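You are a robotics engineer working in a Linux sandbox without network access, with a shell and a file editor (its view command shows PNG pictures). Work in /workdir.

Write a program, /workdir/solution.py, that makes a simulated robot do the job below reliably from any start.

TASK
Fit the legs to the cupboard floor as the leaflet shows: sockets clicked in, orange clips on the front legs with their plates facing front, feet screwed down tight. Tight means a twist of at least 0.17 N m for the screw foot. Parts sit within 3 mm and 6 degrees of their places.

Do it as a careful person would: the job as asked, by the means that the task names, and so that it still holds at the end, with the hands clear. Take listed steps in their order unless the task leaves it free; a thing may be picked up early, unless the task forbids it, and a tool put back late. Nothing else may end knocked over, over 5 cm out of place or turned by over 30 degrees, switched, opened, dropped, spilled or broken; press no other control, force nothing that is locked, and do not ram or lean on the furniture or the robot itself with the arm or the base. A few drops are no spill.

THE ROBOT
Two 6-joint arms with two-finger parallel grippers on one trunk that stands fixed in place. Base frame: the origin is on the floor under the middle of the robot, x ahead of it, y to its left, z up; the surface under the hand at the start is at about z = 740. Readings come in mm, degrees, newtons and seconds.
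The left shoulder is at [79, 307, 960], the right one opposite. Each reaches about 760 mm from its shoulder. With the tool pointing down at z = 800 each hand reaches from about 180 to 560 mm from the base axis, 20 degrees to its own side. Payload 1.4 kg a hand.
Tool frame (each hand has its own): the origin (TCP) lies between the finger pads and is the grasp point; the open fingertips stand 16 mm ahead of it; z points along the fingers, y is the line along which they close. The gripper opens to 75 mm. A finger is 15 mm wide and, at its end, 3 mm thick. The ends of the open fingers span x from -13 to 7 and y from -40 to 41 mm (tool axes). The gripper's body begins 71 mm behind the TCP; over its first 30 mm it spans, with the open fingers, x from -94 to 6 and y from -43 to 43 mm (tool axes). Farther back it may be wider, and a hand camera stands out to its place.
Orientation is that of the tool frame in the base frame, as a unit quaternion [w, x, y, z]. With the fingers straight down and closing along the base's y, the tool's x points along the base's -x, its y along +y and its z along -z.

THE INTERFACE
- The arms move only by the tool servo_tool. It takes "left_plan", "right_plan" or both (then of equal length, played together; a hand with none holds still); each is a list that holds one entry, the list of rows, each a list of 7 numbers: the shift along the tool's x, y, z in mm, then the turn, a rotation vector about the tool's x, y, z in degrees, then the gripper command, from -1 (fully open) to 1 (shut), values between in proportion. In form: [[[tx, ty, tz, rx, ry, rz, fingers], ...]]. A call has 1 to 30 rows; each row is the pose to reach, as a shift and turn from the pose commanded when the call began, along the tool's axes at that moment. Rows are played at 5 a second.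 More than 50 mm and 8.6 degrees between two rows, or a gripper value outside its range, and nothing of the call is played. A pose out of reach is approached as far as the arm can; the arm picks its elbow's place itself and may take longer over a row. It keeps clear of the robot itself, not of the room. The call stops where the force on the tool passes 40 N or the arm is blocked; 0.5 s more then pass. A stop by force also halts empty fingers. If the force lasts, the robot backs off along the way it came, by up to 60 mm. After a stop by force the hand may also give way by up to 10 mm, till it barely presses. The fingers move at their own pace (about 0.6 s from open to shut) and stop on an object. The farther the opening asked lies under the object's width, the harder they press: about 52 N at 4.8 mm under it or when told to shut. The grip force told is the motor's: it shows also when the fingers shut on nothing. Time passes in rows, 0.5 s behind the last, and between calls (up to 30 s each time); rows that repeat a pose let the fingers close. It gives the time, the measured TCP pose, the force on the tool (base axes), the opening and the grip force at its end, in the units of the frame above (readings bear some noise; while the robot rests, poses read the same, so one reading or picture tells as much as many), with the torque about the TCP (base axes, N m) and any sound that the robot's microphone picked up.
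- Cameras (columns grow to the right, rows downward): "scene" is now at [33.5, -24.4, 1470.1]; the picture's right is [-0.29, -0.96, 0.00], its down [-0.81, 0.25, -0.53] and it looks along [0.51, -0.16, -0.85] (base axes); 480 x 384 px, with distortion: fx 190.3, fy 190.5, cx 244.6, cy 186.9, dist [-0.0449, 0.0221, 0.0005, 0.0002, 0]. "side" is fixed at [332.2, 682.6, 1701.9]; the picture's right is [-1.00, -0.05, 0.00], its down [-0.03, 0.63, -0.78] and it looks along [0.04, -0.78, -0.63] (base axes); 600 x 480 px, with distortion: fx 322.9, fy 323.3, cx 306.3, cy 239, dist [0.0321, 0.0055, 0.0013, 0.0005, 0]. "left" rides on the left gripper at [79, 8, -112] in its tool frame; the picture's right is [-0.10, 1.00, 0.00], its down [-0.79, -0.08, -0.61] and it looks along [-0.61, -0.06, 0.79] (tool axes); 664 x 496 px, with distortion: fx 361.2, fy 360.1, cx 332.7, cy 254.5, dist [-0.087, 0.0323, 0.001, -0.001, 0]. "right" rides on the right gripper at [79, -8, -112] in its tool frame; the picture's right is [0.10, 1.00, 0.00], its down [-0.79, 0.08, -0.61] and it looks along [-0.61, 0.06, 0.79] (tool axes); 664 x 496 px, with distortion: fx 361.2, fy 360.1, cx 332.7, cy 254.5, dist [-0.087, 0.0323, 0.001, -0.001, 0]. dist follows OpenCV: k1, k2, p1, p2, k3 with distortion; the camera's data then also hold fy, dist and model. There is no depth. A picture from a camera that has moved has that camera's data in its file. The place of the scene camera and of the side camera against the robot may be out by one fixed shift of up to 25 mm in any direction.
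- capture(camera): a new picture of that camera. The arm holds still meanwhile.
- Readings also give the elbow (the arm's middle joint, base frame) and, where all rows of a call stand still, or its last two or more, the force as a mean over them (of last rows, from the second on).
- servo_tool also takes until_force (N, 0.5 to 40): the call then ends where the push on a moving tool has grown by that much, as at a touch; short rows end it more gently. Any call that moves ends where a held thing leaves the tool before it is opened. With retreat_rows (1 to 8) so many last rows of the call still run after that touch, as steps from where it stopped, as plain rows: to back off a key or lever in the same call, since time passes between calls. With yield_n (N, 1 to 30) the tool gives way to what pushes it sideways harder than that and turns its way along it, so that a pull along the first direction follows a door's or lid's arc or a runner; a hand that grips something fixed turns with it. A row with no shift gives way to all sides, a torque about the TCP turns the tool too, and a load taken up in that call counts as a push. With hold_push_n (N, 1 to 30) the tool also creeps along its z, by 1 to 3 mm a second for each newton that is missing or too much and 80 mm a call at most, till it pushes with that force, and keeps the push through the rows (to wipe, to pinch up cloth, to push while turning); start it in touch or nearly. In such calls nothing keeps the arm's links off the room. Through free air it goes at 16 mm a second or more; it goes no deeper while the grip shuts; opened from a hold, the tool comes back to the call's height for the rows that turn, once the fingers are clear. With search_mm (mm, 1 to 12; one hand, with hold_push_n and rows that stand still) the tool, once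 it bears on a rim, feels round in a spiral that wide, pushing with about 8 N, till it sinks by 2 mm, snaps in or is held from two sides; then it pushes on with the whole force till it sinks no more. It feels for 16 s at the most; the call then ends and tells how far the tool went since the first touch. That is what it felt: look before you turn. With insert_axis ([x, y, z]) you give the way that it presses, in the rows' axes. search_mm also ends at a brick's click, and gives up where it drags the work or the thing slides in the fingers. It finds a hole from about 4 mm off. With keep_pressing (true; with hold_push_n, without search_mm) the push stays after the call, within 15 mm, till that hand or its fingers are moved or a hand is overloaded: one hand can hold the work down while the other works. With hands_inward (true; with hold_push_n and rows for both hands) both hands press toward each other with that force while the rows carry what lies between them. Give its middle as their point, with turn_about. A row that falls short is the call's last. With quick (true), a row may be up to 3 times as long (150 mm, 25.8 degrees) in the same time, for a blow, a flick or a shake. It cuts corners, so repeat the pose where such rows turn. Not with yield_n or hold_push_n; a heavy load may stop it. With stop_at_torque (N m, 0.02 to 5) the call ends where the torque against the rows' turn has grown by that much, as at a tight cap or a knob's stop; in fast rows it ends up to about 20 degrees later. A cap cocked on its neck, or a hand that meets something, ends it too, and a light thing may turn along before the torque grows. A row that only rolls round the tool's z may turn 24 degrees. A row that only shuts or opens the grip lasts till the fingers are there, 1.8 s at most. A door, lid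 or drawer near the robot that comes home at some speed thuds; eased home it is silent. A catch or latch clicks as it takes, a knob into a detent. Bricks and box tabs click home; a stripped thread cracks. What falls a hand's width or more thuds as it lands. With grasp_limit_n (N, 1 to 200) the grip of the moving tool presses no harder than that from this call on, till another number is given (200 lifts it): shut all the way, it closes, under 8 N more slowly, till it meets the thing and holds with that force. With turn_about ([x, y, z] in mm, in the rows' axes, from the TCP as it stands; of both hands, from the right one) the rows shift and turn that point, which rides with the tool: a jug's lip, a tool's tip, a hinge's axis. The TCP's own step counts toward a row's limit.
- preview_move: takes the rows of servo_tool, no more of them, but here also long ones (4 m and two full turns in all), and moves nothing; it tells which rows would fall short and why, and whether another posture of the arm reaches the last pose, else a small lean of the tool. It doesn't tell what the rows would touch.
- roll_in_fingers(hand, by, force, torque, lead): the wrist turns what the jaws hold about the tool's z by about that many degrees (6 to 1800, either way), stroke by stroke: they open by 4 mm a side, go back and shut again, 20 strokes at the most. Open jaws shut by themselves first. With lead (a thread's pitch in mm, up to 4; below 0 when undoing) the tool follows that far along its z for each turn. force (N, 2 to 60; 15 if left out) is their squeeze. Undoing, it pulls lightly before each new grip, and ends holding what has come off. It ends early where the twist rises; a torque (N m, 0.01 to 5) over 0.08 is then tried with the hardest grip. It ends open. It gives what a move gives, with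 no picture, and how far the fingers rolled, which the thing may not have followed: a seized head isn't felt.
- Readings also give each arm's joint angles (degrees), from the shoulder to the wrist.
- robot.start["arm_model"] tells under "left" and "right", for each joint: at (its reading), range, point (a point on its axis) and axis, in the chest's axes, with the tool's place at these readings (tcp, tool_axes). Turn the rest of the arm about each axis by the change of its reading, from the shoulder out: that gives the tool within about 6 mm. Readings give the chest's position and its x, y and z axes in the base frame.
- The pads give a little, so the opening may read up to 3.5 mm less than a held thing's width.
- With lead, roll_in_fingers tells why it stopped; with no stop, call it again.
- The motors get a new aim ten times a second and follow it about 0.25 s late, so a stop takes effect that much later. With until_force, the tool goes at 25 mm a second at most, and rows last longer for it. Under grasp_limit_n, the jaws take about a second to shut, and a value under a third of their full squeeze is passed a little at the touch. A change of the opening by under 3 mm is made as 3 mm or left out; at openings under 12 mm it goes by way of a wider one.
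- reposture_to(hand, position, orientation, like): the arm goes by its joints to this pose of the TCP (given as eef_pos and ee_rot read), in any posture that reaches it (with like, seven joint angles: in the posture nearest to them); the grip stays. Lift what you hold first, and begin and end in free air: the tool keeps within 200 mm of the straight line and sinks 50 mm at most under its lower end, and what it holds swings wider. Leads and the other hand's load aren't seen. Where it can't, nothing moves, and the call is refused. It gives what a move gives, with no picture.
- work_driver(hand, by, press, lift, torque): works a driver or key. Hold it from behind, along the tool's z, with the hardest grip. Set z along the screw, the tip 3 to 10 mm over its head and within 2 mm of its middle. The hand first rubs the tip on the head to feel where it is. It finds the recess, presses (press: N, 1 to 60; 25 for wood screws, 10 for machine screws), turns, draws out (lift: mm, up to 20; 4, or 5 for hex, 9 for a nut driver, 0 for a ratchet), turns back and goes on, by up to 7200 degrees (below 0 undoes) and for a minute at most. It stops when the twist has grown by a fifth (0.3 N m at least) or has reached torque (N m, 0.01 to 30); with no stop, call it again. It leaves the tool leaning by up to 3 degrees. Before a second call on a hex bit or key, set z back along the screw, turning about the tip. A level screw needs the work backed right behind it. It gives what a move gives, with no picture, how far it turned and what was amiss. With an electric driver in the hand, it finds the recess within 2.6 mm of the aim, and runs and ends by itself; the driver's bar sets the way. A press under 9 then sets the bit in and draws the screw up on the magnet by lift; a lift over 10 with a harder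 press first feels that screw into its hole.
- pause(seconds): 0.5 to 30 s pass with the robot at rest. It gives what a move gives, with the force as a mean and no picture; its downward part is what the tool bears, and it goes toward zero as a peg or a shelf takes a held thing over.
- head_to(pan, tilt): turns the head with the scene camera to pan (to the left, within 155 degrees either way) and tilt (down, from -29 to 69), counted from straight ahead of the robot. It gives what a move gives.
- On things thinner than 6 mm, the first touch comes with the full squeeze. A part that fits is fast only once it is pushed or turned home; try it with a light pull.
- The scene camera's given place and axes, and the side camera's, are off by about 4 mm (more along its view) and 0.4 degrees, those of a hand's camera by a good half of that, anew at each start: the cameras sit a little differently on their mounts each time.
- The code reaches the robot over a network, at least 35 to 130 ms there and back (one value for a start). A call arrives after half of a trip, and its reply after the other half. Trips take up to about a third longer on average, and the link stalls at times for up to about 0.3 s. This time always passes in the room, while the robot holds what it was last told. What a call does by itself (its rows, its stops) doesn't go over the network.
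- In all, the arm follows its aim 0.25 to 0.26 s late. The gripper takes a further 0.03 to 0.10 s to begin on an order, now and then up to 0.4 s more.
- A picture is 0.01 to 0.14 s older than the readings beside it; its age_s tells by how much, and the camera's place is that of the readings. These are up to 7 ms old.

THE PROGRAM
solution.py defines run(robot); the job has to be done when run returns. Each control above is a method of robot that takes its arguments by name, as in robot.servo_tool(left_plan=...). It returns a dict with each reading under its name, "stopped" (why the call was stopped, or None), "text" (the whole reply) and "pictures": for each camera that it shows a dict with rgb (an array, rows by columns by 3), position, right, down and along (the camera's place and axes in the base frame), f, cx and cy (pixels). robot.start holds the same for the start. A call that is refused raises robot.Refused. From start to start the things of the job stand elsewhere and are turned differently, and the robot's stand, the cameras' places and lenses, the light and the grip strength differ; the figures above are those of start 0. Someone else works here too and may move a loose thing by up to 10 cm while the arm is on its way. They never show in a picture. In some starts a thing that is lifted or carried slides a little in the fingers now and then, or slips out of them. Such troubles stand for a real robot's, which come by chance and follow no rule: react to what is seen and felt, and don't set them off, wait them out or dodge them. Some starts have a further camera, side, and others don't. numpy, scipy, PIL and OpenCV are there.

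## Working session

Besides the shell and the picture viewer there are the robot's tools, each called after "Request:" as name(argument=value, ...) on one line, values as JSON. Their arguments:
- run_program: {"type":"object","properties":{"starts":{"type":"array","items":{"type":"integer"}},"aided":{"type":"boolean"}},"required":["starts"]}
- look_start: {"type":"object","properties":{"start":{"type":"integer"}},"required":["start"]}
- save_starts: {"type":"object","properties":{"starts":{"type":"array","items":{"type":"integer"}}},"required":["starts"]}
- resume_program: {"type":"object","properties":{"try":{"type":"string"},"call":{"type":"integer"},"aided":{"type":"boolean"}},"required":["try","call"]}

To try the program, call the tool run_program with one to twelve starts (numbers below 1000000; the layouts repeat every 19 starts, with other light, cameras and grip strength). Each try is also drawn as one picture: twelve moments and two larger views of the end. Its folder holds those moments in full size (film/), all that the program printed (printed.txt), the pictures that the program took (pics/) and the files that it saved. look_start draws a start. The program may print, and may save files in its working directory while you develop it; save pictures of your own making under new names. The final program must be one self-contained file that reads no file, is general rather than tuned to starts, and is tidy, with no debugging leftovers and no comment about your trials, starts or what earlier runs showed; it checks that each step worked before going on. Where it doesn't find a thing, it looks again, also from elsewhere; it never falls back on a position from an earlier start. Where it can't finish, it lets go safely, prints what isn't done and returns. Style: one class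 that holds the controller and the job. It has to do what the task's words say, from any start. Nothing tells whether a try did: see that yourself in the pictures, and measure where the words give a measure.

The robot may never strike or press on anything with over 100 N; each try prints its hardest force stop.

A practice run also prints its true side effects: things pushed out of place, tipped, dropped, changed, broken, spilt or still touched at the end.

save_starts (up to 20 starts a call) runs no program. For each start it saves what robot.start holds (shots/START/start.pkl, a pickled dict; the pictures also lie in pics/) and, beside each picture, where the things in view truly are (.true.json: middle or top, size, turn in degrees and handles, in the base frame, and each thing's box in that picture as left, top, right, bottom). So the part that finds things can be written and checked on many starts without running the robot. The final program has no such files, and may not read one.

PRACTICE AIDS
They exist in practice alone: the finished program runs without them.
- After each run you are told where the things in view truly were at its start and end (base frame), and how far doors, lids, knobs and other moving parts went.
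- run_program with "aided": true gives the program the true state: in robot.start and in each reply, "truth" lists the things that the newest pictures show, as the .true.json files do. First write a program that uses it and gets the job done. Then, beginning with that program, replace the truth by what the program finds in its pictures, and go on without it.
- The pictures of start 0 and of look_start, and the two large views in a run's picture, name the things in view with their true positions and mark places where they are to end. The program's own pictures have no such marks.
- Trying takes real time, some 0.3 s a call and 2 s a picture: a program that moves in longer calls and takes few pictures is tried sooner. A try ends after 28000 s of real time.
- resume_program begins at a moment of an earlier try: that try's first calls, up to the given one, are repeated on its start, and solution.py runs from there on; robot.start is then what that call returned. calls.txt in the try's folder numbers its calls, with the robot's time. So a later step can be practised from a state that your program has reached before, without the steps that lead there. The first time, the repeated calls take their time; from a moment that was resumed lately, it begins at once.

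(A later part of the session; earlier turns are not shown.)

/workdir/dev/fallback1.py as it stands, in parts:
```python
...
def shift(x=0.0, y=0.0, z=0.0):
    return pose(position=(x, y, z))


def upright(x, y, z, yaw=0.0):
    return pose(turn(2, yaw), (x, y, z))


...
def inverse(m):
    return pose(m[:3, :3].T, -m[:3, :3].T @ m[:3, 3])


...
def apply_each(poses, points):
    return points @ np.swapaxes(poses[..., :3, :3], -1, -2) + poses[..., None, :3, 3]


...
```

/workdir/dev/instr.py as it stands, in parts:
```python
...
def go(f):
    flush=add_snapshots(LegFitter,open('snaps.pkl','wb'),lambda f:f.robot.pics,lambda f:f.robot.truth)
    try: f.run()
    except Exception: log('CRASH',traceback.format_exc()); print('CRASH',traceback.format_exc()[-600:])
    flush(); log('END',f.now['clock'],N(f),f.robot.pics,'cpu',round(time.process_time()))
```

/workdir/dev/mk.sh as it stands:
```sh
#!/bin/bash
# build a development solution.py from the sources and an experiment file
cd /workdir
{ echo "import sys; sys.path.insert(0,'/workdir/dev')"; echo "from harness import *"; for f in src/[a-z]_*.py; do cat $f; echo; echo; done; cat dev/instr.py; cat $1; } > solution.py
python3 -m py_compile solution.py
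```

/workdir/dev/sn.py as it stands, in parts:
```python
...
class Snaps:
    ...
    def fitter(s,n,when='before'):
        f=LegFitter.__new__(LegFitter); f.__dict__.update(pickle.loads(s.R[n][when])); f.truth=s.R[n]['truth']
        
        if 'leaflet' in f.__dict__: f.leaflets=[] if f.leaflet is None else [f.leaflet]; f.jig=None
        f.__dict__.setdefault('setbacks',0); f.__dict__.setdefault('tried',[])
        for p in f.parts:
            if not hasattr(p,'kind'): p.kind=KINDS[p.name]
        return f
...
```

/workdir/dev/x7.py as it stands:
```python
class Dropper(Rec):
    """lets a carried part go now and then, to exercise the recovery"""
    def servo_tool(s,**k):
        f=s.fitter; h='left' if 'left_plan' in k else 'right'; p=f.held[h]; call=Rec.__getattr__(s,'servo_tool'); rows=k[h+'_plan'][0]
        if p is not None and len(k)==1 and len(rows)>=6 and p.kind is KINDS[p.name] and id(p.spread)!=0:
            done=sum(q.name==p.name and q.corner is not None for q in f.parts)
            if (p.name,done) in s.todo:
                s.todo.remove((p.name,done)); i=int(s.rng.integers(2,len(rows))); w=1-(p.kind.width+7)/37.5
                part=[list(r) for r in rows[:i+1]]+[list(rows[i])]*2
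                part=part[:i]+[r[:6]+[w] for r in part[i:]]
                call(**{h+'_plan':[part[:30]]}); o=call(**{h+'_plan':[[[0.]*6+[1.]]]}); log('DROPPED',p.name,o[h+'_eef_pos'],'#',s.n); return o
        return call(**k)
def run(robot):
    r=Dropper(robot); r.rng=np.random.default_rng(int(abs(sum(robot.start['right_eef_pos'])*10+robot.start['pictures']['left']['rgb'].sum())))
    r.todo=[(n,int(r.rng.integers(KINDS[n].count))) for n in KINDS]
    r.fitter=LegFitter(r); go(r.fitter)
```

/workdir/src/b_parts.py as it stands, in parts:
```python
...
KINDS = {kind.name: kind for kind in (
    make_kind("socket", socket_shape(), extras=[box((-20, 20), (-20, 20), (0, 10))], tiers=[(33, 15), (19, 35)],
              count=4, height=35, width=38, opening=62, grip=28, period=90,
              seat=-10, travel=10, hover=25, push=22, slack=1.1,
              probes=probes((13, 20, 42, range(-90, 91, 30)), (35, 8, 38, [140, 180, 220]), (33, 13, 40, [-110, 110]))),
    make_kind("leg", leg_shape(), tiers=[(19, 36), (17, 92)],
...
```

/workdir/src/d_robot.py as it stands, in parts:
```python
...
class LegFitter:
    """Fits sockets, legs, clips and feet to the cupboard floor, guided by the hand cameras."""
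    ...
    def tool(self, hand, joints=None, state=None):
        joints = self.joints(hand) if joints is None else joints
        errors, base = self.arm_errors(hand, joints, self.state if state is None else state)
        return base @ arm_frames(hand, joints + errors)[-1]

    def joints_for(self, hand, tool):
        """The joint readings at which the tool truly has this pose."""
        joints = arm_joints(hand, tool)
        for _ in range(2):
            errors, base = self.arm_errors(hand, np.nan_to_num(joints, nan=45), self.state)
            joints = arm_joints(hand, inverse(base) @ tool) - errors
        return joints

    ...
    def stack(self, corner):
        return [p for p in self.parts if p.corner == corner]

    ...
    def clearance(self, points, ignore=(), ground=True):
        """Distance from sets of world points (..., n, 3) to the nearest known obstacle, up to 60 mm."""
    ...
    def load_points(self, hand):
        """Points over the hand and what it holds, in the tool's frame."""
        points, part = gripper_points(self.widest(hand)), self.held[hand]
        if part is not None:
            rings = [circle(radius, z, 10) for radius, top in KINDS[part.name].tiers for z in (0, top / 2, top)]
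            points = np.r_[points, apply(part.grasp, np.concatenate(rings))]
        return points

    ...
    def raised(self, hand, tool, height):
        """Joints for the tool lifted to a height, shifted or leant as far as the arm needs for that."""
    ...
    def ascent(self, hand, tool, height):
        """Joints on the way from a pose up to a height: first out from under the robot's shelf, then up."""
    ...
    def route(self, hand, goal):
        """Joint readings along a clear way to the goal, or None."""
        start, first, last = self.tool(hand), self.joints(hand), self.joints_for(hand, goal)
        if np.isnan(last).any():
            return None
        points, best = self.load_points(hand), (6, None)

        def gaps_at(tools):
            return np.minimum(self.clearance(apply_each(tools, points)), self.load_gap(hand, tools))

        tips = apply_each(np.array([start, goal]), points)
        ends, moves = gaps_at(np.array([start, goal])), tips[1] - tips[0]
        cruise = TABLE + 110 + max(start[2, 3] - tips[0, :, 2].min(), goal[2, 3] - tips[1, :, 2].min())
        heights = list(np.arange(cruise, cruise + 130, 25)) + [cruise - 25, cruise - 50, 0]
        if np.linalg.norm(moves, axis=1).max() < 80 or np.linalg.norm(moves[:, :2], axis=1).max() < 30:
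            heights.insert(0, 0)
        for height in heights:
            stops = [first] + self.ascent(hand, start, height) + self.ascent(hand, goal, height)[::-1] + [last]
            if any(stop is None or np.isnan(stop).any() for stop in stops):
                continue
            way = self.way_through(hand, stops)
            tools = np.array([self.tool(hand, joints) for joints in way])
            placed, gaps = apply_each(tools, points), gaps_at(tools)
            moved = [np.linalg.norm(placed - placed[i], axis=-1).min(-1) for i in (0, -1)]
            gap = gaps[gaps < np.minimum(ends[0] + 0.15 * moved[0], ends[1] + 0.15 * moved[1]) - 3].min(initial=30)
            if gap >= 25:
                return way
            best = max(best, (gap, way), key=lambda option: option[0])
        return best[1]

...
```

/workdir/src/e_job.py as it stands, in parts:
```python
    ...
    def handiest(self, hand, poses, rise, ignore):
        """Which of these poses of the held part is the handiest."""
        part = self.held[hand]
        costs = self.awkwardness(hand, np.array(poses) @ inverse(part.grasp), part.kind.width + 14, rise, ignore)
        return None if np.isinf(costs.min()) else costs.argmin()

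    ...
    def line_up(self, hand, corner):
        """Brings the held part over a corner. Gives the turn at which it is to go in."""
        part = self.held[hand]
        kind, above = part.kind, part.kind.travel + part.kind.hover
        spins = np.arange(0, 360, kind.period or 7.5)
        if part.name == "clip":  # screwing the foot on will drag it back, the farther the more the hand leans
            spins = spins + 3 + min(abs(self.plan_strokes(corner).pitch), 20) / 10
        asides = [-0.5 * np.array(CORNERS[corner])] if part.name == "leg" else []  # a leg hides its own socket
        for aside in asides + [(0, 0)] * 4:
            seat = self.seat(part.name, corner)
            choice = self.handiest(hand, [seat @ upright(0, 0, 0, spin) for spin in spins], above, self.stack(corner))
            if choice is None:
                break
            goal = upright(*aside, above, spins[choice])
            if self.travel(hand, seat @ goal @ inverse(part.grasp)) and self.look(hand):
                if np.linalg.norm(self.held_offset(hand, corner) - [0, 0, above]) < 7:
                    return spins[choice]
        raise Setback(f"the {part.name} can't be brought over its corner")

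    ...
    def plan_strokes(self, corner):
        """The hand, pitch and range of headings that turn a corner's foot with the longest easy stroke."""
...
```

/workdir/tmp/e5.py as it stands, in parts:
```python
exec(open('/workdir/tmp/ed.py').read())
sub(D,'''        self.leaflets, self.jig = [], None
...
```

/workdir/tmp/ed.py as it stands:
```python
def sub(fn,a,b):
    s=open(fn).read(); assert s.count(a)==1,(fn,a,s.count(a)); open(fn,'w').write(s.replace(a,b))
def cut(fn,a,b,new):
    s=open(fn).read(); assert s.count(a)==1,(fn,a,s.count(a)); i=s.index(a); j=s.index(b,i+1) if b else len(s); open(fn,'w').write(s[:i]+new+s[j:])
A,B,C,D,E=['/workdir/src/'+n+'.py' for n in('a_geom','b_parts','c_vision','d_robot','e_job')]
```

```bash
cd /workdir && cat tmp/t59.py; grep -A40 "can't be brought over" runs/024_start64/log.txt | cut -c1-170 | sed -n 14,34p; grep -E "leaflet|survey" runs/024_start64/log.txt | cut -c1-200; grep -c "TRAVEL FAILED" runs/024*/log.txt | tr '\n' ' '
```

```text
import re,glob,sys,os
rows=[]
for d in sorted(glob.glob('/workdir/runs/0*_start*')):
    if not os.path.exists(d+'/log.txt') or int(d.split('/')[-1][:3])<int(sys.argv[1]): continue
    T=open(d+'/log.txt').read()
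    for c in (0,1):
        a=re.findall(r"INSPECT p\d+ clip %d .*true \(\[.*?\], (-?[\d.]+), \d+\) (-?[\d.]+)"%c,T)
        s=re.findall(r"STROKES \(%d, .*?\) (\w+) (\S+) (\S+) (\S+)"%c,T)
        e=re.findall(r"SCREWED %d .*'leg', \(\[.*?\], (-?[\d.]+), \d+\).*'clip', \(\[.*?\], (-?[\d.]+), \d+\).*'floor', \(\[.*?\], (-?[\d.]+), "%c,T)
        if a and s and e:
            w=lambda x:(x+45)%90-45
            y0=w(float(a[-1][0])-float(a[-1][1])); y1=w(float(e[-1][1])-float(e[-1][2]))
            rows.append((float(s[-1][1]),d.split('/')[-1],c,s[-1][0][0],s[-1][2],s[-1][3],y0,y1,y1-y0,w(float(e[-1][0])-float(e[-1][2]))))
for r in sorted(rows): print(*r)
TRAVEL FAILED left [ 281.1 -235.8  799.7] [626.3 308.8 827.7] # 513
SETDOWN False [ 280. -240.  740.] # 513
   measure p119 l sup 0.98 n 326 surprise 2.1 [ 0.8 -0.3 -0.3 -0.1  0.1 -0.3]
   held p119 sup 0.85/3 n 182 [ 0.  -0.   0.2  0.1 -0.1 -0.1 -0.7]
   settle True [ 0.8 -0.5  0.2] [-0.  -0.   0.1] rel [-96.8  36.  -84.1] yaw 0.1 tilt 0.0 # 517
  #518 t=826.7 servo l {'until_force': 8} F [1.5, 0.6, -0.2] Tz 0.02 w 48.3 57.9 | stopped in row 7 (left hand): the force on the tool changed by as much as was asked; th
  PUSH 8 rel [-96.8  35.  -92.2] yaw 0.2 tilt 0.3 snap # 518
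SETDOWN True [280. 240. 740.] # 520
CHECKPOINT 520 829.1 foot
PLAN foot [279.8 239.5] left -90.0 25.0 -> 3 cost 2.4 1.5s
   locate p120 foot 0 sup 0.99 n 114 [0.4 1.1 0. ] -0.0 true ([279.0, 239.0, 756.0], -133.0, 0)
  #524 t=834.7 servo l {'until_force': 16} F [0.5, -0.5, 1.6] Tz 0.0 w 74.4 0.1 | 
   settle True [-0.3  0.3 -0. ] [ 0.   0.2 -0.3]  # 524
  #525 t=836.2 servo l {'grasp_limit_n': 200} F [-2.4, 0.1, 0.8] Tz 0.01 w 48.3 57.3 | 
   held p121 sup 0.79/3 n 179 [-0.9 -0.2  0.4  0.1 -0.6  0.  -2.8]
PICKED left foot w 48.3 # 527 837.6
   held p122 sup 0.96/1 n 180 [ 0.1  0.  -0.2  0.   0.6 -0.  -0.2]
   measure p122 l sup 0.98 n 303 surprise 1.2 [-0.2 -0.8  0.  -0.   0.1  0.1]
   settle True [0.5 0.3 0.3] [0.2 0.1 0.4] rel [-0.3  0.4 28. ] yaw -0.5 tilt 0.1 # 530
   held p123 sup 0.95/1 n 180 [ 0.   0.  -0.   0.   0.  -0.  -0.1]
   measure p123 l sup 0.99 n 320 surprise 3.2 [-0.7  0.9  0.1  0.1  0.   0.1]
leaflet [(array([652.5,   7.7, 740. ]), -82)] 1.0s
survey True floor [327.4  40.3 -87.7] jig [280.2 399. ] 
runs/024_start57/log.txt:0 runs/024_start58/log.txt:0 runs/024_start60/log.txt:0 runs/024_start61/log.txt:0 runs/024_start64/log.txt:11 runs/024_start66/log.txt:0 runs/024_start67/log.txt:0 runs/024_start68/log.txt:0 runs/024_start69/log.txt:0 runs/024_start72/log.txt:0 runs/024_start74/log.txt:0 runs/024_start75/log.txt:0 
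```

```bash
cd /workdir && sed -i 's/STROKES \\(%d, \.\*?\\)/STROKES \\(%d,.*?\\)/' tmp/t59.py && python3 tmp/t59.py 20 | awk '{print $1,$2,$3,$4,$5,$6,"|",$7,$8,$9,$10}' | sed 's/_start/ /' | column -c 200; grep -B3 -A3 "does not sit" runs/024_start67/log.txt | cut -c1-200; grep SCREWED runs/024_start74/log.txt | cut -c1-90
```

```text
  PUSH 22 rel [-1.   4.8  1.7] yaw 2.8 tilt 1.3 snap # 264
   measure p71 r sup 0.95 n 534 surprise 1.2 [ 0.4  0.2  0.8  0.   0.  -0.1]
  INSPECT p71 clip 0 True sup 0.99 n 83 [ 0.   0.6 -0.3 -0.2 -0.3  3.4] z -0.3 yaw 6.2 true ([335.0, 124.0, 807.0], -84.0, 0) -90.0
SETBACK the clip does not sit right # 267 p 71 397.2
CHECKPOINT 268 398.7 clip
PLAN clip [344.3 125.8] left 7.5 15.0 -> 0 cost 1.4 1.8s
   locate p72 clip 0 sup 0.95 n 84 [-0.   0.5 -0. ] 0.4 true ([335.0, 124.0, 807.0], -84.0, 0)
SCREWED 2 [('foot', ([395.0, 103.0, 848.0], 145.0, 0)), ('leg', ([395.0, 103.0, 809.0], 3.
SCREWED 1 [('foot', ([253.0, -119.0, 848.0], -178.0, 0)), ('leg', ([253.0, -119.0, 809.0],
SCREWED 3 [('foot', ([412.0, -106.0, 848.0], -178.0, 0)), ('leg', ([412.0, -106.0, 809.0],
SCREWED 0 [('foot', ([236.0, 90.0, 848.0], 142.0, 0)), ('leg', ([236.0, 90.0, 809.0], -86.bash: column: command not found
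```

```bash
cd /workdir && python3 tmp/t59.py 20 | sed 's/_start/ /' | awk '{printf "%s %s/%s c%s %s %s..%s | %s %s d%s leg%s\n",$1,$2,$3,$4,$5,$6,$7,$8,$9,$10,$11}' | paste - - 
```

```text
0.0 020/22 c0 r 105.0..-45.0 | 3.0 0.0 d-3.0 leg-2.0	0.0 020/22 c1 r 90.0..-60.0 | 3.0 0.0 d-3.0 leg0.0
0.0 020/28 c0 l 7.5..-142.5 | 1.0 -1.0 d-2.0 leg-2.0	0.0 020/28 c1 r 75.0..-75.0 | 2.0 -1.0 d-3.0 leg-2.0
0.0 020/40 c0 r 112.5..-37.5 | 4.0 2.0 d-2.0 leg-1.0	0.0 020/40 c1 r 97.5..-52.5 | 3.0 -1.0 d-4.0 leg-1.0
0.0 020/42 c0 l 15.0..-135.0 | 3.0 1.0 d-2.0 leg-1.0	0.0 020/42 c1 r 112.5..-37.5 | 3.0 0.0 d-3.0 leg-2.0
0.0 020/46 c0 l 60.0..-90.0 | 3.0 -1.0 d-4.0 leg-2.0	0.0 020/46 c1 l 45.0..-105.0 | 3.0 -1.0 d-4.0 leg-2.0
0.0 021/29 c0 l 22.5..-127.5 | 3.0 -2.0 d-5.0 leg-1.0	0.0 021/29 c1 r 97.5..-52.5 | 3.0 1.0 d-2.0 leg-1.0
0.0 023/25 c0 l 22.5..-127.5 | 3.0 2.0 d-1.0 leg-1.0	0.0 023/25 c1 r 90.0..-60.0 | 5.0 2.0 d-3.0 leg-1.0
0.0 023/31 c0 l 0.0..-150.0 | 3.0 1.0 d-2.0 leg-1.0	0.0 023/31 c1 r 75.0..-75.0 | 3.0 -2.0 d-5.0 leg-1.0
0.0 023/36 c0 l 52.5..-97.5 | 3.0 0.0 d-3.0 leg-1.0	0.0 023/36 c1 r 105.0..-45.0 | 3.0 1.0 d-2.0 leg-1.0
0.0 024/57 c0 r 75.0..-75.0 | 3.0 1.0 d-2.0 leg-2.0	0.0 024/60 c0 r 105.0..-45.0 | 3.0 0.0 d-3.0 leg-1.0
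0.0 024/60 c1 r 90.0..-60.0 | 3.0 0.0 d-3.0 leg-1.0	0.0 024/61 c0 l 15.0..-135.0 | 2.0 -1.0 d-3.0 leg0.0
0.0 024/61 c1 r 112.5..-37.5 | 3.0 0.0 d-3.0 leg-1.0	0.0 024/64 c0 l 15.0..-135.0 | 3.0 0.0 d-3.0 leg-2.0
0.0 024/64 c1 r 105.0..-45.0 | 3.0 1.0 d-2.0 leg-2.0	0.0 024/66 c0 l 7.5..-142.5 | 3.0 1.0 d-2.0 leg-1.0
0.0 024/66 c1 r 75.0..-75.0 | 3.0 1.0 d-2.0 leg-1.0	0.0 024/67 c0 l 22.5..-127.5 | 2.0 0.0 d-2.0 leg-1.0
0.0 024/67 c1 r 97.5..-52.5 | 2.0 0.0 d-2.0 leg-1.0	0.0 024/68 c0 r 90.0..-60.0 | 3.0 0.0 d-3.0 leg-1.0
0.0 024/69 c0 l 0.0..-150.0 | 3.0 0.0 d-3.0 leg-1.0	0.0 024/69 c1 r 75.0..-75.0 | 3.0 1.0 d-2.0 leg-1.0
0.0 024/72 c0 l 15.0..-135.0 | 4.0 0.0 d-4.0 leg-1.0	0.0 024/72 c1 r 90.0..-60.0 | 3.0 1.0 d-2.0 leg0.0
0.0 024/74 c0 l 52.5..-97.5 | 2.0 0.0 d-2.0 leg-1.0	0.0 024/74 c1 r 105.0..-45.0 | 2.0 -2.0 d-4.0 leg-2.0
0.0 024/75 c0 l 15.0..-135.0 | 3.0 3.0 d0.0 leg-1.0	0.0 024/75 c1 r 67.5..-82.5 | 3.0 1.0 d-2.0 leg-1.0
15.0 024/57 c1 r 75.0..-52.5 | 5.0 0.0 d-5.0 leg-1.0	40.0 024/68 c1 r 75.0..-22.5 | 5.0 -4.0 d-9.0 leg0.0
```

```bash
cd /workdir && cat > tmp/e6.py <<'EOF'
exec(open('/workdir/tmp/ed.py').read())
sub(E,"min(abs(self.plan_strokes(corner).pitch), 20) / 10","min(abs(self.plan_strokes(corner).pitch), 30) / 10")
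sub(D,'''        for height in heights:
            stops = [first] + self.ascent(hand, start, height) + self.ascent(hand, goal, height)[::-1] + [last]
''','''        for tuck, height in itertools.product((0, 130), heights):
            via = [self.raised(hand, shift(-tuck) @ self.tool(hand, (first + last) / 2), height)] if tuck else []
            stops = [first, *self.ascent(hand, start, height), *via, *self.ascent(hand, goal, height)[::-1], last]
''')
EOF
python3 tmp/e6.py; cat > tmp/t75.py <<'EOF'
exec(open('/workdir/dev/sn.py').read())
S=Snaps(24,64); f=S.fitter(118,'after'); h='left'; p=f.held[h]
t=shift(z=28)@f.tool(h); j=f.joints_for(h,t); f.joints=lambda hand:j
seat=f.seat('foot',3); spins=np.arange(0,360,7.5); c=f.handiest(h,[seat@upright(0,0,0,s) for s in spins],36.7,f.stack(3))
goal=seat@upright(0,0,36.7,spins[c])@inverse(p.grasp); t0=time.time(); way=f.route(h,goal); print(time.time()-t0, way is not None)
if way:
    T=np.array([f.tool(h,j) for j in way]); print(T[::4,:3,3].round(), f.clearance(apply_each(T,f.load_points(h)))[::4])
EOF
python3 tmp/t75.py
```

```text
0.3845202922821045 True
[[ 627.  309.  803.]
 [ 635.  309.  849.]
 [ 639.  309.  895.]
 [ 638.  309.  941.]
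 [ 632.  309.  987.]
 [ 617.  285. 1012.]
 [ 592.  239. 1015.]
 [ 563.  198. 1017.]
 [ 528.  162. 1017.]
 [ 491.  132. 1015.]
 [ 450.  107. 1012.]
 [ 432.   73. 1012.]
 [ 432.   25. 1014.]
 [ 424.  -23. 1013.]
 [ 416.  -59. 1000.]
 [ 419.  -62.  957.]
 [ 416.  -59.  914.]] [26.9 26.2 26.1 28.4 52.8 39.  25.1 50.8 60.  60.  60.  60.  60.  60.  60.  60.  25.7]
```

```bash
cd /workdir && for d in $(grep -l "slipped" runs/0*/log.txt | grep -vE "021|023"); do echo == $d; grep -B9 -m1 "slipped" $d | cut -c1-330 | grep -vE "settle|locate|until_force|CHECK"; done
```

```text
== runs/016_start8/log.txt
   measure p23 l sup 0.93 n 239 surprise 1.8 [-0.3 -0.1  0.9  0.   0.   0.1]
  INSPECT p23 socket 1 True sup 0.99 n 200 [ 0.2 -1.   1.1 -0.4 -0.   0. ] z 1.1 yaw -0.2 true ([230.0, -68.0, 766.0], 3.0, 1) -87.0
PLAN socket [514.3 247.7] left -15.0 20.0 -> 2 cost 1.1 1.1s
  #73 t=109.5 servo l {'grasp_limit_n': 200} F [0.5, 0.4, 0.5] Tz 0.01 w 36.5 56.4 | 
   held p25 True sup 0.89/1 n 177 [-0.4 -0.2 -0.5  0.   0.6 -0.  -0.1]
PICKED left socket w 36.5 # 75 110.8
SETBACK a socket slipped out of the fingers # 76 p 25 114.0
== runs/020_start52/log.txt
PLAN socket [490.4 210.1] left -15.0 20.0 -> 2 cost 1.0 5.3s
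  PUSH 16  None # 59
  #60 t=96.0 servo l {'grasp_limit_n': 200} F [-1.6, -0.1, -1.0] Tz -0.01 w 36.7 56.0 | 
   held p24 sup 0.97/1 n 182 [-0.9 -0.2 -0.7 -0.1 -0.1  0.  -0. ]
PICKED left socket w 36.7 # 62 97.2
  #63 t=100.3 servo l {} F [0.5, 0.4, 1.2] Tz -0.04 w 0.0 39.2 | stopped in row 11 (left hand): the held thing left the tool; the commanded pose is now the measured one
SETBACK a socket slipped out of the fingers # 63 p 24 100.3
== runs/024_start58/log.txt
PLAN socket [223.3 318.9] left -37.5 -10.0 -> 0 cost 5.6 0.6s
  #114 t=170.3 servo l {'grasp_limit_n': 200} F [0.1, -1.0, 0.2] Tz -0.01 w 36.9 51.9 | 
   held p39 sup 1.00/1 n 199 [-0.1 -0.1 -0.5  0.2 -0.1  0.   0.1]
PICKED left socket w 36.9 # 116 171.6
  #117 t=177.8 servo l {} F [0.6, -0.1, 0.4] Tz 0.02 w 0.0 39.8 | stopped in row 24 (left hand): the held thing left the tool; the commanded pose is now the measured one
SETBACK a socket slipped out of the fingers # 117 p 39 177.8
== runs/024_start64/log.txt
  #78 t=129.3 servo l {'grasp_limit_n': 200} F [0.1, 0.4, 1.1] Tz -0.03 w 36.6 57.8 | 
   held p29 sup 0.83/3 n 180 [-0.3 -0.  -0.1  0.1  0.  -0.  -0.3]
PICKED left socket w 36.6 # 80 130.7
   held p30 sup 0.31/3 n 150 [-5.3  3.1 -8.8 -0.2 -4.8  0.   3. ]
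   measure p30 l sup 0.92 n 396 surprise 1.3 [ 0.9  0.6 -0.6 -0.  -0.1 -0.1]
  #84 t=136.8 servo l {} F [0.0, -0.2, 3.1] Tz 0.01 w 0.0 44.0 | stopped in row 1 (left hand): the held thing left the tool; the commanded pose is now the measured one
SETBACK a socket slipped out of the fingers # 84 p 30 136.8
```

```bash
cd /workdir && python3 - <<'EOF'
s=open('dev/x7.py').read()
s=s.replace("r.todo=[(n,int(r.rng.integers(KINDS[n].count))) for n in KINDS]","r.todo=[('socket',i) for i in range(4)]")
s=s.replace("r.fitter=LegFitter(r); go(r.fitter)","""r.fitter=LegFitter(r); fa=r.fitter.fit_all; r.fitter.fit_all=lambda n: n=='socket' and fa(n)
    global print; print=log
    go(r.fitter)""")
open('dev/x8.py','w').write(s)
EOF
dev/mk.sh dev/x8.py
```

```text
(no output)
```

Request:
run_program(starts=[76,77,78,79,81,84,88,89], aided=true)

```text
start 76: the program ran to its end; ended at 7 s after 4 calls; force stops 0; side effects: none; picture: runs/025_start76/film.png
truly, at the start (base frame, mm): cupboard floor middle [453.0, -126.0, 749.0], turned -9.0 degrees; cabinet leg middle [296.0, -362.0, 786.0], turned -77.0 degrees; cabinet leg middle [411.0, -320.0, 786.0], turned -78.0 degrees; cabinet leg middle [485.0, -320.0, 786.0], turned -76.0 degrees; cabinet leg middle [559.0, -349.0, 786.0], turned -68.0 degrees; plinth clip middle [364.0, -406.0, 748.0], turned -86.0 degrees; plinth clip middle [442.0, -418.0, 748.0], turned -133.0 degrees; leg socket middle [326.0, 128.0, 757.0], turned -90.0 degrees; screw foot middle [544.0, 157.0, 756.0], turned 21.0 degrees; leg socket middle [401.0, 74.0, 757.0], turned -102.0 degrees; screw foot middle [437.0, 151.0, 756.0], turned 75.0 degrees; leg socket middle [486.0, 73.0, 757.0], turned -76.0 degrees; screw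 foot middle [692.0, 97.0, 756.0], turned 54.0 degrees; leg socket middle [579.0, 76.0, 757.0], turned -97.0 degrees; screw foot middle [517.0, 265.0, 756.0], turned 35.0 degrees; star knob middle [386.0, 390.0, 832.0], turned -90.0 degrees
truly, at the end (base frame, mm): cupboard floor middle [453.0, -126.0, 749.0], turned -9.0 degrees; cabinet leg middle [296.0, -362.0, 786.0], turned -77.0 degrees; cabinet leg middle [411.0, -320.0, 786.0], turned -78.0 degrees; cabinet leg middle [485.0, -320.0, 786.0], turned -76.0 degrees; cabinet leg middle [559.0, -349.0, 786.0], turned -68.0 degrees; plinth clip middle [364.0, -406.0, 748.0], turned -86.0 degrees; plinth clip middle [442.0, -418.0, 748.0], turned -133.0 degrees; leg socket middle [326.0, 128.0, 757.0], turned -90.0 degrees; screw foot middle [544.0, 157.0, 756.0], turned 21.0 degrees; leg socket middle [401.0, 74.0, 757.0], turned -102.0 degrees; screw foot middle [437.0, 151.0, 756.0], turned 75.0 degrees; leg socket middle [486.0, 73.0, 757.0], turned -76.0 degrees; screw foot middle [692.0, 97.0, 756.0], turned 54.0 degrees; leg socket middle [579.0, 76.0, 757.0], turned -97.0 degrees; screw foot middle [517.0, 265.0, 756.0], turned 35.0 degrees; star knob middle [386.0, 390.0, 832.0], turned -90.0 degrees

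start 77: the program ran to its end; ended at 9 s after 4 calls; force stops 0; side effects: none; picture: runs/025_start77/film.png
truly, at the start (base frame, mm): cupboard floor middle [356.0, 87.0, 749.0], turned -13.0 degrees; cabinet leg middle [193.0, -142.0, 786.0], turned -55.0 degrees; cabinet leg middle [278.0, -112.0, 786.0], turned -102.0 degrees; cabinet leg middle [362.0, -107.0, 786.0], turned -84.0 degrees; cabinet leg middle [486.0, -165.0, 786.0], turned -70.0 degrees; plinth clip middle [278.0, -182.0, 748.0], turned -81.0 degrees; plinth clip middle [399.0, -176.0, 748.0], turned -146.0 degrees; leg socket middle [224.0, 316.0, 757.0], turned -90.0 degrees; screw foot middle [229.0, 395.0, 756.0], turned -164.0 degrees; leg socket middle [308.0, 291.0, 757.0], turned -97.0 degrees; screw foot middle [442.0, 402.0, 756.0], turned -98.0 degrees; leg socket middle [397.0, 289.0, 757.0], turned -90.0 degrees; screw foot middle [339.0, 394.0, 756.0], turned 139.0 degrees; leg socket middle [528.0, 309.0, 757.0], turned -89.0 degrees; screw foot middle [584.0, 397.0, 756.0], turned 105.0 degrees; star knob middle [286.0, 590.0, 832.0], turned -90.0 degrees
truly, at the end (base frame, mm): cupboard floor middle [356.0, 87.0, 749.0], turned -13.0 degrees; cabinet leg middle [278.0, -112.0, 786.0], turned -102.0 degrees; cabinet leg middle [362.0, -107.0, 786.0], turned -84.0 degrees; cabinet leg middle [486.0, -165.0, 786.0], turned -70.0 degrees; plinth clip middle [278.0, -182.0, 748.0], turned -81.0 degrees; plinth clip middle [399.0, -176.0, 748.0], turned -146.0 degrees; leg socket middle [224.0, 316.0, 757.0], turned -90.0 degrees; screw foot middle [229.0, 395.0, 756.0], turned -164.0 degrees; leg socket middle [308.0, 291.0, 757.0], turned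 -97.0 degrees; screw foot middle [442.0, 402.0, 756.0], turned -98.0 degrees; leg socket middle [397.0, 289.0, 757.0], turned -90.0 degrees; screw foot middle [339.0, 394.0, 756.0], turned 139.0 degrees; leg socket middle [528.0, 309.0, 757.0], turned -89.0 degrees; screw foot middle [584.0, 397.0, 756.0], turned 105.0 degrees; star knob middle [286.0, 590.0, 832.0], turned -90.0 degrees; bridge bar middle [311.0, 590.0, 816.0], turned -90.0 degrees

start 78: the program ran to its end; ended at 7 s after 4 calls; force stops 0; side effects: none; picture: runs/025_start78/film.png
truly, at the start (base frame, mm): cupboard floor middle [327.0, -108.0, 749.0], turned -86.0 degrees; cabinet leg middle [204.0, -326.0, 786.0], turned -94.0 degrees; cabinet leg middle [337.0, -324.0, 786.0], turned -78.0 degrees; cabinet leg middle [405.0, -312.0, 786.0], turned 31.0 degrees; cabinet leg middle [514.0, -268.0, 786.0], turned -52.0 degrees; plinth clip middle [241.0, -412.0, 748.0], turned -72.0 degrees; plinth clip middle [419.0, -399.0, 748.0], turned -140.0 degrees; leg socket middle [214.0, 133.0, 757.0], turned -88.0 degrees; screw foot middle [210.0, 216.0, 756.0], turned 87.0 degrees; leg socket middle [309.0, 101.0, 757.0], turned -106.0 degrees; screw foot middle [333.0, 216.0, 756.0], turned -79.0 degrees; leg socket middle [384.0, 125.0, 757.0], turned -91.0 degrees; screw foot middle [606.0, 156.0, 756.0], turned 102.0 degrees; leg socket middle [494.0, 135.0, 757.0], turned -56.0 degrees; screw foot middle [436.0, 277.0, 756.0], turned 55.0 degrees; star knob middle [286.0, 390.0, 832.0], turned -90.0 degrees
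truly, at the end (base frame, mm): cupboard floor middle [327.0, -108.0, 749.0], turned -86.0 degrees; cabinet leg middle [204.0, -326.0, 786.0], turned -94.0 degrees; cabinet leg middle [337.0, -324.0, 786.0], turned -78.0 degrees; cabinet leg middle [405.0, -312.0, 786.0], turned 31.0 degrees; cabinet leg middle [514.0, -268.0, 786.0], turned -52.0 degrees; plinth clip middle [241.0, -412.0, 748.0], turned -72.0 degrees; plinth clip middle [419.0, -399.0, 748.0], turned -140.0 degrees; leg socket middle [214.0, 133.0, 757.0], turned -88.0 degrees; screw foot middle [210.0, 216.0, 756.0], turned 87.0 degrees; leg socket middle [309.0, 101.0, 757.0], turned -106.0 degrees; screw foot middle [333.0, 216.0, 756.0], turned -79.0 degrees; leg socket middle [384.0, 125.0, 757.0], turned -91.0 degrees; screw foot middle [606.0, 156.0, 756.0], turned 102.0 degrees; leg socket middle [494.0, 135.0, 757.0], turned -56.0 degrees; screw foot middle [436.0, 277.0, 756.0], turned 55.0 degrees; star knob middle [286.0, 390.0, 832.0], turned -90.0 degrees

start 79: the program ran to its end; ended at 7 s after 4 calls; force stops 0; side effects: none; picture: runs/025_start79/film.png
truly, at the start (base frame, mm): cupboard floor middle [356.0, -118.0, 749.0], turned -88.0 degrees; cabinet leg middle [278.0, -317.0, 786.0], turned -101.0 degrees; cabinet leg middle [356.0, -321.0, 786.0], turned -92.0 degrees; cabinet leg middle [439.0, -315.0, 786.0], turned -87.0 degrees; cabinet leg middle [525.0, -363.0, 786.0], turned -49.0 degrees; plinth clip middle [281.0, -388.0, 748.0], turned -82.0 degrees; plinth clip middle [378.0, -391.0, 748.0], turned -147.0 degrees; leg socket middle [252.0, 112.0, 757.0], turned -97.0 degrees; screw foot middle [351.0, 196.0, 756.0], turned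 -6.0 degrees; leg socket middle [364.0, 97.0, 757.0], turned 176.0 degrees; screw foot middle [264.0, 209.0, 756.0], turned 8.0 degrees; leg socket middle [441.0, 94.0, 757.0], turned -83.0 degrees; screw foot middle [680.0, 139.0, 756.0], turned 111.0 degrees; leg socket middle [518.0, 128.0, 757.0], turned -80.0 degrees; screw foot middle [522.0, 211.0, 756.0], turned 112.0 degrees; star knob middle [336.0, 390.0, 832.0], turned -90.0 degrees
truly, at the end (base frame, mm): cupboard floor middle [356.0, -118.0, 749.0], turned -88.0 degrees; cabinet leg middle [278.0, -317.0, 786.0], turned -101.0 degrees; cabinet leg middle [356.0, -321.0, 786.0], turned -92.0 degrees; cabinet leg middle [439.0, -315.0, 786.0], turned -87.0 degrees; cabinet leg middle [525.0, -363.0, 786.0], turned -49.0 degrees; plinth clip middle [281.0, -388.0, 748.0], turned -82.0 degrees; plinth clip middle [378.0, -391.0, 748.0], turned -147.0 degrees; leg socket middle [252.0, 112.0, 757.0], turned -97.0 degrees; screw foot middle [351.0, 196.0, 756.0], turned -6.0 degrees; leg socket middle [364.0, 97.0, 757.0], turned 176.0 degrees; screw foot middle [264.0, 209.0, 756.0], turned 8.0 degrees; leg socket middle [441.0, 94.0, 757.0], turned -83.0 degrees; screw foot middle [680.0, 139.0, 756.0], turned 111.0 degrees; leg socket middle [518.0, 128.0, 757.0], turned -80.0 degrees; screw foot middle [522.0, 211.0, 756.0], turned 112.0 degrees; star knob middle [336.0, 390.0, 832.0], turned -90.0 degrees

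start 81: the program ran to its end; ended at 8 s after 4 calls; force stops 0; side effects: none; picture: runs/025_start81/film.png
truly, at the start (base frame, mm): cupboard floor middle [345.0, -15.0, 749.0], turned -90.0 degrees; cabinet leg middle [202.0, -270.0, 786.0], turned -68.0 degrees; cabinet leg middle [269.0, -206.0, 786.0], turned -83.0 degrees; cabinet leg middle [396.0, -211.0, 786.0], turned -80.0 degrees; cabinet leg middle [497.0, -207.0, 786.0], turned -45.0 degrees; plinth clip middle [299.0, -294.0, 748.0], turned -80.0 degrees; plinth clip middle [489.0, -302.0, 748.0], turned -122.0 degrees; leg socket middle [221.0, 217.0, 757.0], turned -166.0 degrees; screw foot middle [201.0, 301.0, 756.0], turned 140.0 degrees; leg socket middle [311.0, 233.0, 757.0], turned -92.0 degrees; screw foot middle [458.0, 382.0, 756.0], turned -25.0 degrees; leg socket middle [387.0, 214.0, 757.0], turned -110.0 degrees; screw foot middle [360.0, 317.0, 756.0], turned 136.0 degrees; leg socket middle [473.0, 245.0, 757.0], turned -79.0 degrees; screw foot middle [621.0, 296.0, 756.0], turned -51.0 degrees; star knob middle [286.0, 490.0, 832.0], turned -90.0 degrees
truly, at the end (base frame, mm): cupboard floor middle [345.0, -15.0, 749.0], turned -90.0 degrees; cabinet leg middle [202.0, -270.0, 786.0], turned -68.0 degrees; cabinet leg middle [269.0, -206.0, 786.0], turned -83.0 degrees; cabinet leg middle [396.0, -211.0, 786.0], turned -80.0 degrees; cabinet leg middle [497.0, -207.0, 786.0], turned -45.0 degrees; plinth clip middle [299.0, -294.0, 748.0], turned -80.0 degrees; plinth clip middle [489.0, -302.0, 748.0], turned -122.0 degrees; leg socket middle [221.0, 217.0, 757.0], turned -166.0 degrees; screw foot middle [201.0, 301.0, 756.0], turned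 140.0 degrees; leg socket middle [311.0, 233.0, 757.0], turned -92.0 degrees; screw foot middle [458.0, 382.0, 756.0], turned -25.0 degrees; leg socket middle [387.0, 214.0, 757.0], turned -110.0 degrees; screw foot middle [360.0, 317.0, 756.0], turned 136.0 degrees; leg socket middle [473.0, 245.0, 757.0], turned -79.0 degrees; screw foot middle [621.0, 296.0, 756.0], turned -51.0 degrees; star knob middle [286.0, 490.0, 832.0], turned -90.0 degrees

start 84: the program ran to its end; ended at 9 s after 4 calls; force stops 0; side effects: none; picture: runs/025_start84/film.png
truly, at the start (base frame, mm): cupboard floor middle [300.0, 40.0, 749.0], turned -87.0 degrees; cabinet leg middle [215.0, -224.0, 786.0], turned -80.0 degrees; cabinet leg middle [253.0, -159.0, 786.0], turned -80.0 degrees; cabinet leg middle [404.0, -149.0, 786.0], turned -89.0 degrees; cabinet leg middle [588.0, -132.0, 786.0], turned -13.0 degrees; plinth clip middle [296.0, -229.0, 748.0], turned -99.0 degrees; plinth clip middle [496.0, -182.0, 748.0], turned -145.0 degrees; leg socket middle [226.0, 238.0, 757.0], turned -90.0 degrees; screw foot middle [178.0, 315.0, 756.0], turned -78.0 degrees; leg socket middle [307.0, 264.0, 757.0], turned -92.0 degrees; screw foot middle [426.0, 300.0, 756.0], turned -4.0 degrees; leg socket middle [502.0, 133.0, 757.0], turned -74.0 degrees; screw foot middle [409.0, 383.0, 756.0], turned -47.0 degrees; leg socket middle [514.0, 250.0, 757.0], turned -87.0 degrees; screw foot middle [508.0, 426.0, 756.0], turned -64.0 degrees; star knob middle [286.0, 540.0, 832.0], turned -90.0 degrees
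truly, at the end (base frame, mm): cupboard floor middle [300.0, 40.0, 749.0], turned -87.0 degrees; cabinet leg middle [215.0, -224.0, 786.0], turned -80.0 degrees; cabinet leg middle [253.0, -159.0, 786.0], turned -80.0 degrees; cabinet leg middle [404.0, -149.0, 786.0], turned -89.0 degrees; cabinet leg middle [588.0, -132.0, 786.0], turned -13.0 degrees; plinth clip middle [296.0, -229.0, 748.0], turned -99.0 degrees; plinth clip middle [496.0, -182.0, 748.0], turned -145.0 degrees; leg socket middle [226.0, 238.0, 757.0], turned -90.0 degrees; screw foot middle [178.0, 315.0, 756.0], turned -78.0 degrees; leg socket middle [307.0, 264.0, 757.0], turned -92.0 degrees; screw foot middle [426.0, 300.0, 756.0], turned -4.0 degrees; leg socket middle [502.0, 133.0, 757.0], turned -74.0 degrees; screw foot middle [409.0, 383.0, 756.0], turned -47.0 degrees; leg socket middle [514.0, 250.0, 757.0], turned -87.0 degrees; screw foot middle [508.0, 426.0, 756.0], turned -64.0 degrees; star knob middle [286.0, 540.0, 832.0], turned -90.0 degrees

start 88: the program ran to its end; ended at 7 s after 4 calls; force stops 0; side effects: none; picture: runs/025_start88/film.png
truly, at the start (base frame, mm): cupboard floor middle [445.0, -69.0, 749.0], turned -90.0 degrees; cabinet leg middle [237.0, -252.0, 786.0], turned -89.0 degrees; cabinet leg middle [378.0, -274.0, 786.0], turned -94.0 degrees; cabinet leg middle [439.0, -266.0, 786.0], turned -91.0 degrees; cabinet leg middle [530.0, -264.0, 786.0], turned -69.0 degrees; plinth clip middle [277.0, -327.0, 748.0], turned -31.0 degrees; plinth clip middle [532.0, -347.0, 748.0], turned -142.0 degrees; leg socket middle [263.0, 10.0, 757.0], turned -110.0 degrees; screw foot middle [321.0, 235.0, 756.0], turned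 143.0 degrees; leg socket middle [246.0, 95.0, 757.0], turned -91.0 degrees; screw foot middle [422.0, 270.0, 756.0], turned -13.0 degrees; leg socket middle [422.0, 177.0, 757.0], turned 172.0 degrees; screw foot middle [641.0, 234.0, 756.0], turned -27.0 degrees; leg socket middle [534.0, 135.0, 757.0], turned -95.0 degrees; screw foot middle [552.0, 208.0, 756.0], turned 99.0 degrees; star knob middle [336.0, 440.0, 832.0], turned -90.0 degrees
truly, at the end (base frame, mm): cupboard floor middle [445.0, -69.0, 749.0], turned -90.0 degrees; cabinet leg middle [237.0, -252.0, 786.0], turned -89.0 degrees; cabinet leg middle [378.0, -274.0, 786.0], turned -94.0 degrees; cabinet leg middle [439.0, -266.0, 786.0], turned -91.0 degrees; cabinet leg middle [530.0, -264.0, 786.0], turned -69.0 degrees; plinth clip middle [277.0, -327.0, 748.0], turned -31.0 degrees; plinth clip middle [532.0, -347.0, 748.0], turned -142.0 degrees; leg socket middle [263.0, 10.0, 757.0], turned -110.0 degrees; screw foot middle [321.0, 235.0, 756.0], turned 143.0 degrees; leg socket middle [246.0, 95.0, 757.0], turned -91.0 degrees; screw foot middle [422.0, 270.0, 756.0], turned -13.0 degrees; leg socket middle [422.0, 177.0, 757.0], turned 172.0 degrees; screw foot middle [641.0, 234.0, 756.0], turned -27.0 degrees; leg socket middle [534.0, 135.0, 757.0], turned -95.0 degrees; screw foot middle [552.0, 208.0, 756.0], turned 99.0 degrees; star knob middle [336.0, 440.0, 832.0], turned -90.0 degrees

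start 89: the program ran to its end; ended at 10 s after 4 calls; force stops 0; side effects: none; picture: runs/025_start89/film.png
truly, at the start (base frame, mm): cupboard floor middle [429.0, -76.0, 749.0], turned -92.0 degrees; cabinet leg middle [230.0, -224.0, 786.0], turned -139.0 degrees; cabinet leg middle [235.0, -157.0, 786.0], turned -72.0 degrees; cabinet leg middle [356.0, -287.0, 786.0], turned -94.0 degrees; cabinet leg middle [527.0, -314.0, 786.0], turned -83.0 degrees; plinth clip middle [270.0, -315.0, 748.0], turned -56.0 degrees; plinth clip middle [422.0, -295.0, 748.0], turned -127.0 degrees; leg socket middle [244.0, 159.0, 757.0], turned -42.0 degrees; screw foot middle [252.0, 251.0, 756.0], turned -167.0 degrees; leg socket middle [350.0, 171.0, 757.0], turned -100.0 degrees; screw foot middle [362.0, 263.0, 756.0], turned -168.0 degrees; leg socket middle [443.0, 153.0, 757.0], turned -84.0 degrees; screw foot middle [550.0, 260.0, 756.0], turned -58.0 degrees; leg socket middle [528.0, 154.0, 757.0], turned -62.0 degrees; screw foot middle [442.0, 262.0, 756.0], turned 62.0 degrees; star knob middle [336.0, 440.0, 832.0], turned -90.0 degrees
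truly, at the end (base frame, mm): cupboard floor middle [429.0, -76.0, 749.0], turned -92.0 degrees; cabinet leg middle [230.0, -224.0, 786.0], turned -139.0 degrees; cabinet leg middle [235.0, -157.0, 786.0], turned -72.0 degrees; cabinet leg middle [356.0, -287.0, 786.0], turned -94.0 degrees; cabinet leg middle [527.0, -314.0, 786.0], turned -83.0 degrees; plinth clip middle [270.0, -315.0, 748.0], turned -56.0 degrees; plinth clip middle [422.0, -295.0, 748.0], turned -127.0 degrees; leg socket middle [244.0, 159.0, 757.0], turned -42.0 degrees; screw foot middle [252.0, 251.0, 756.0], turned -167.0 degrees; leg socket middle [350.0, 171.0, 757.0], turned -100.0 degrees; screw foot middle [362.0, 263.0, 756.0], turned -168.0 degrees; leg socket middle [443.0, 153.0, 757.0], turned -84.0 degrees; screw foot middle [550.0, 260.0, 756.0], turned -58.0 degrees; leg socket middle [528.0, 154.0, 757.0], turned -62.0 degrees; screw foot middle [442.0, 262.0, 756.0], turned 62.0 degrees; star knob middle [336.0, 440.0, 832.0], turned -90.0 degrees
```

```bash
cd /workdir && tail -12 runs/025_start76/log.txt | cut -c1-200
```

```text
    try: r=f(self,*a,**k)
           ~^^^^^^^^^^^^^
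  File "solution.py", line 1206, in survey
    view = self.look_from(hand, *outlook)
  File "solution.py", line 1182, in look_from
    return self.photograph(hand)
           ~~~~~~~~~~~~~~~^^^^^^
  File "<string>", line 10, in photograph
  File "<string>", line 4, in data
AttributeError: Can't get local object 'run.<locals>.<lambda>'

END 6.5 4 1 cpu 0
```

```bash
cd /workdir && sed -i "s/fa=r.fitter.fit_all; r.fitter.fit_all=lambda n: n=='socket' and fa(n)/fa=LegFitter.fit_all; LegFitter.fit_all=lambda s,n: n=='socket' and fa(s,n)/" dev/x8.py && tail -6 dev/x8.py && dev/mk.sh dev/x8.py
```

```text
def run(robot):
    r=Dropper(robot); r.rng=np.random.default_rng(int(abs(sum(robot.start['right_eef_pos'])*10+robot.start['pictures']['left']['rgb'].sum())))
    r.todo=[('socket',i) for i in range(4)]
    r.fitter=LegFitter(r); fa=LegFitter.fit_all; LegFitter.fit_all=lambda s,n: n=='socket' and fa(s,n)
    global print; print=log
    go(r.fitter)
```

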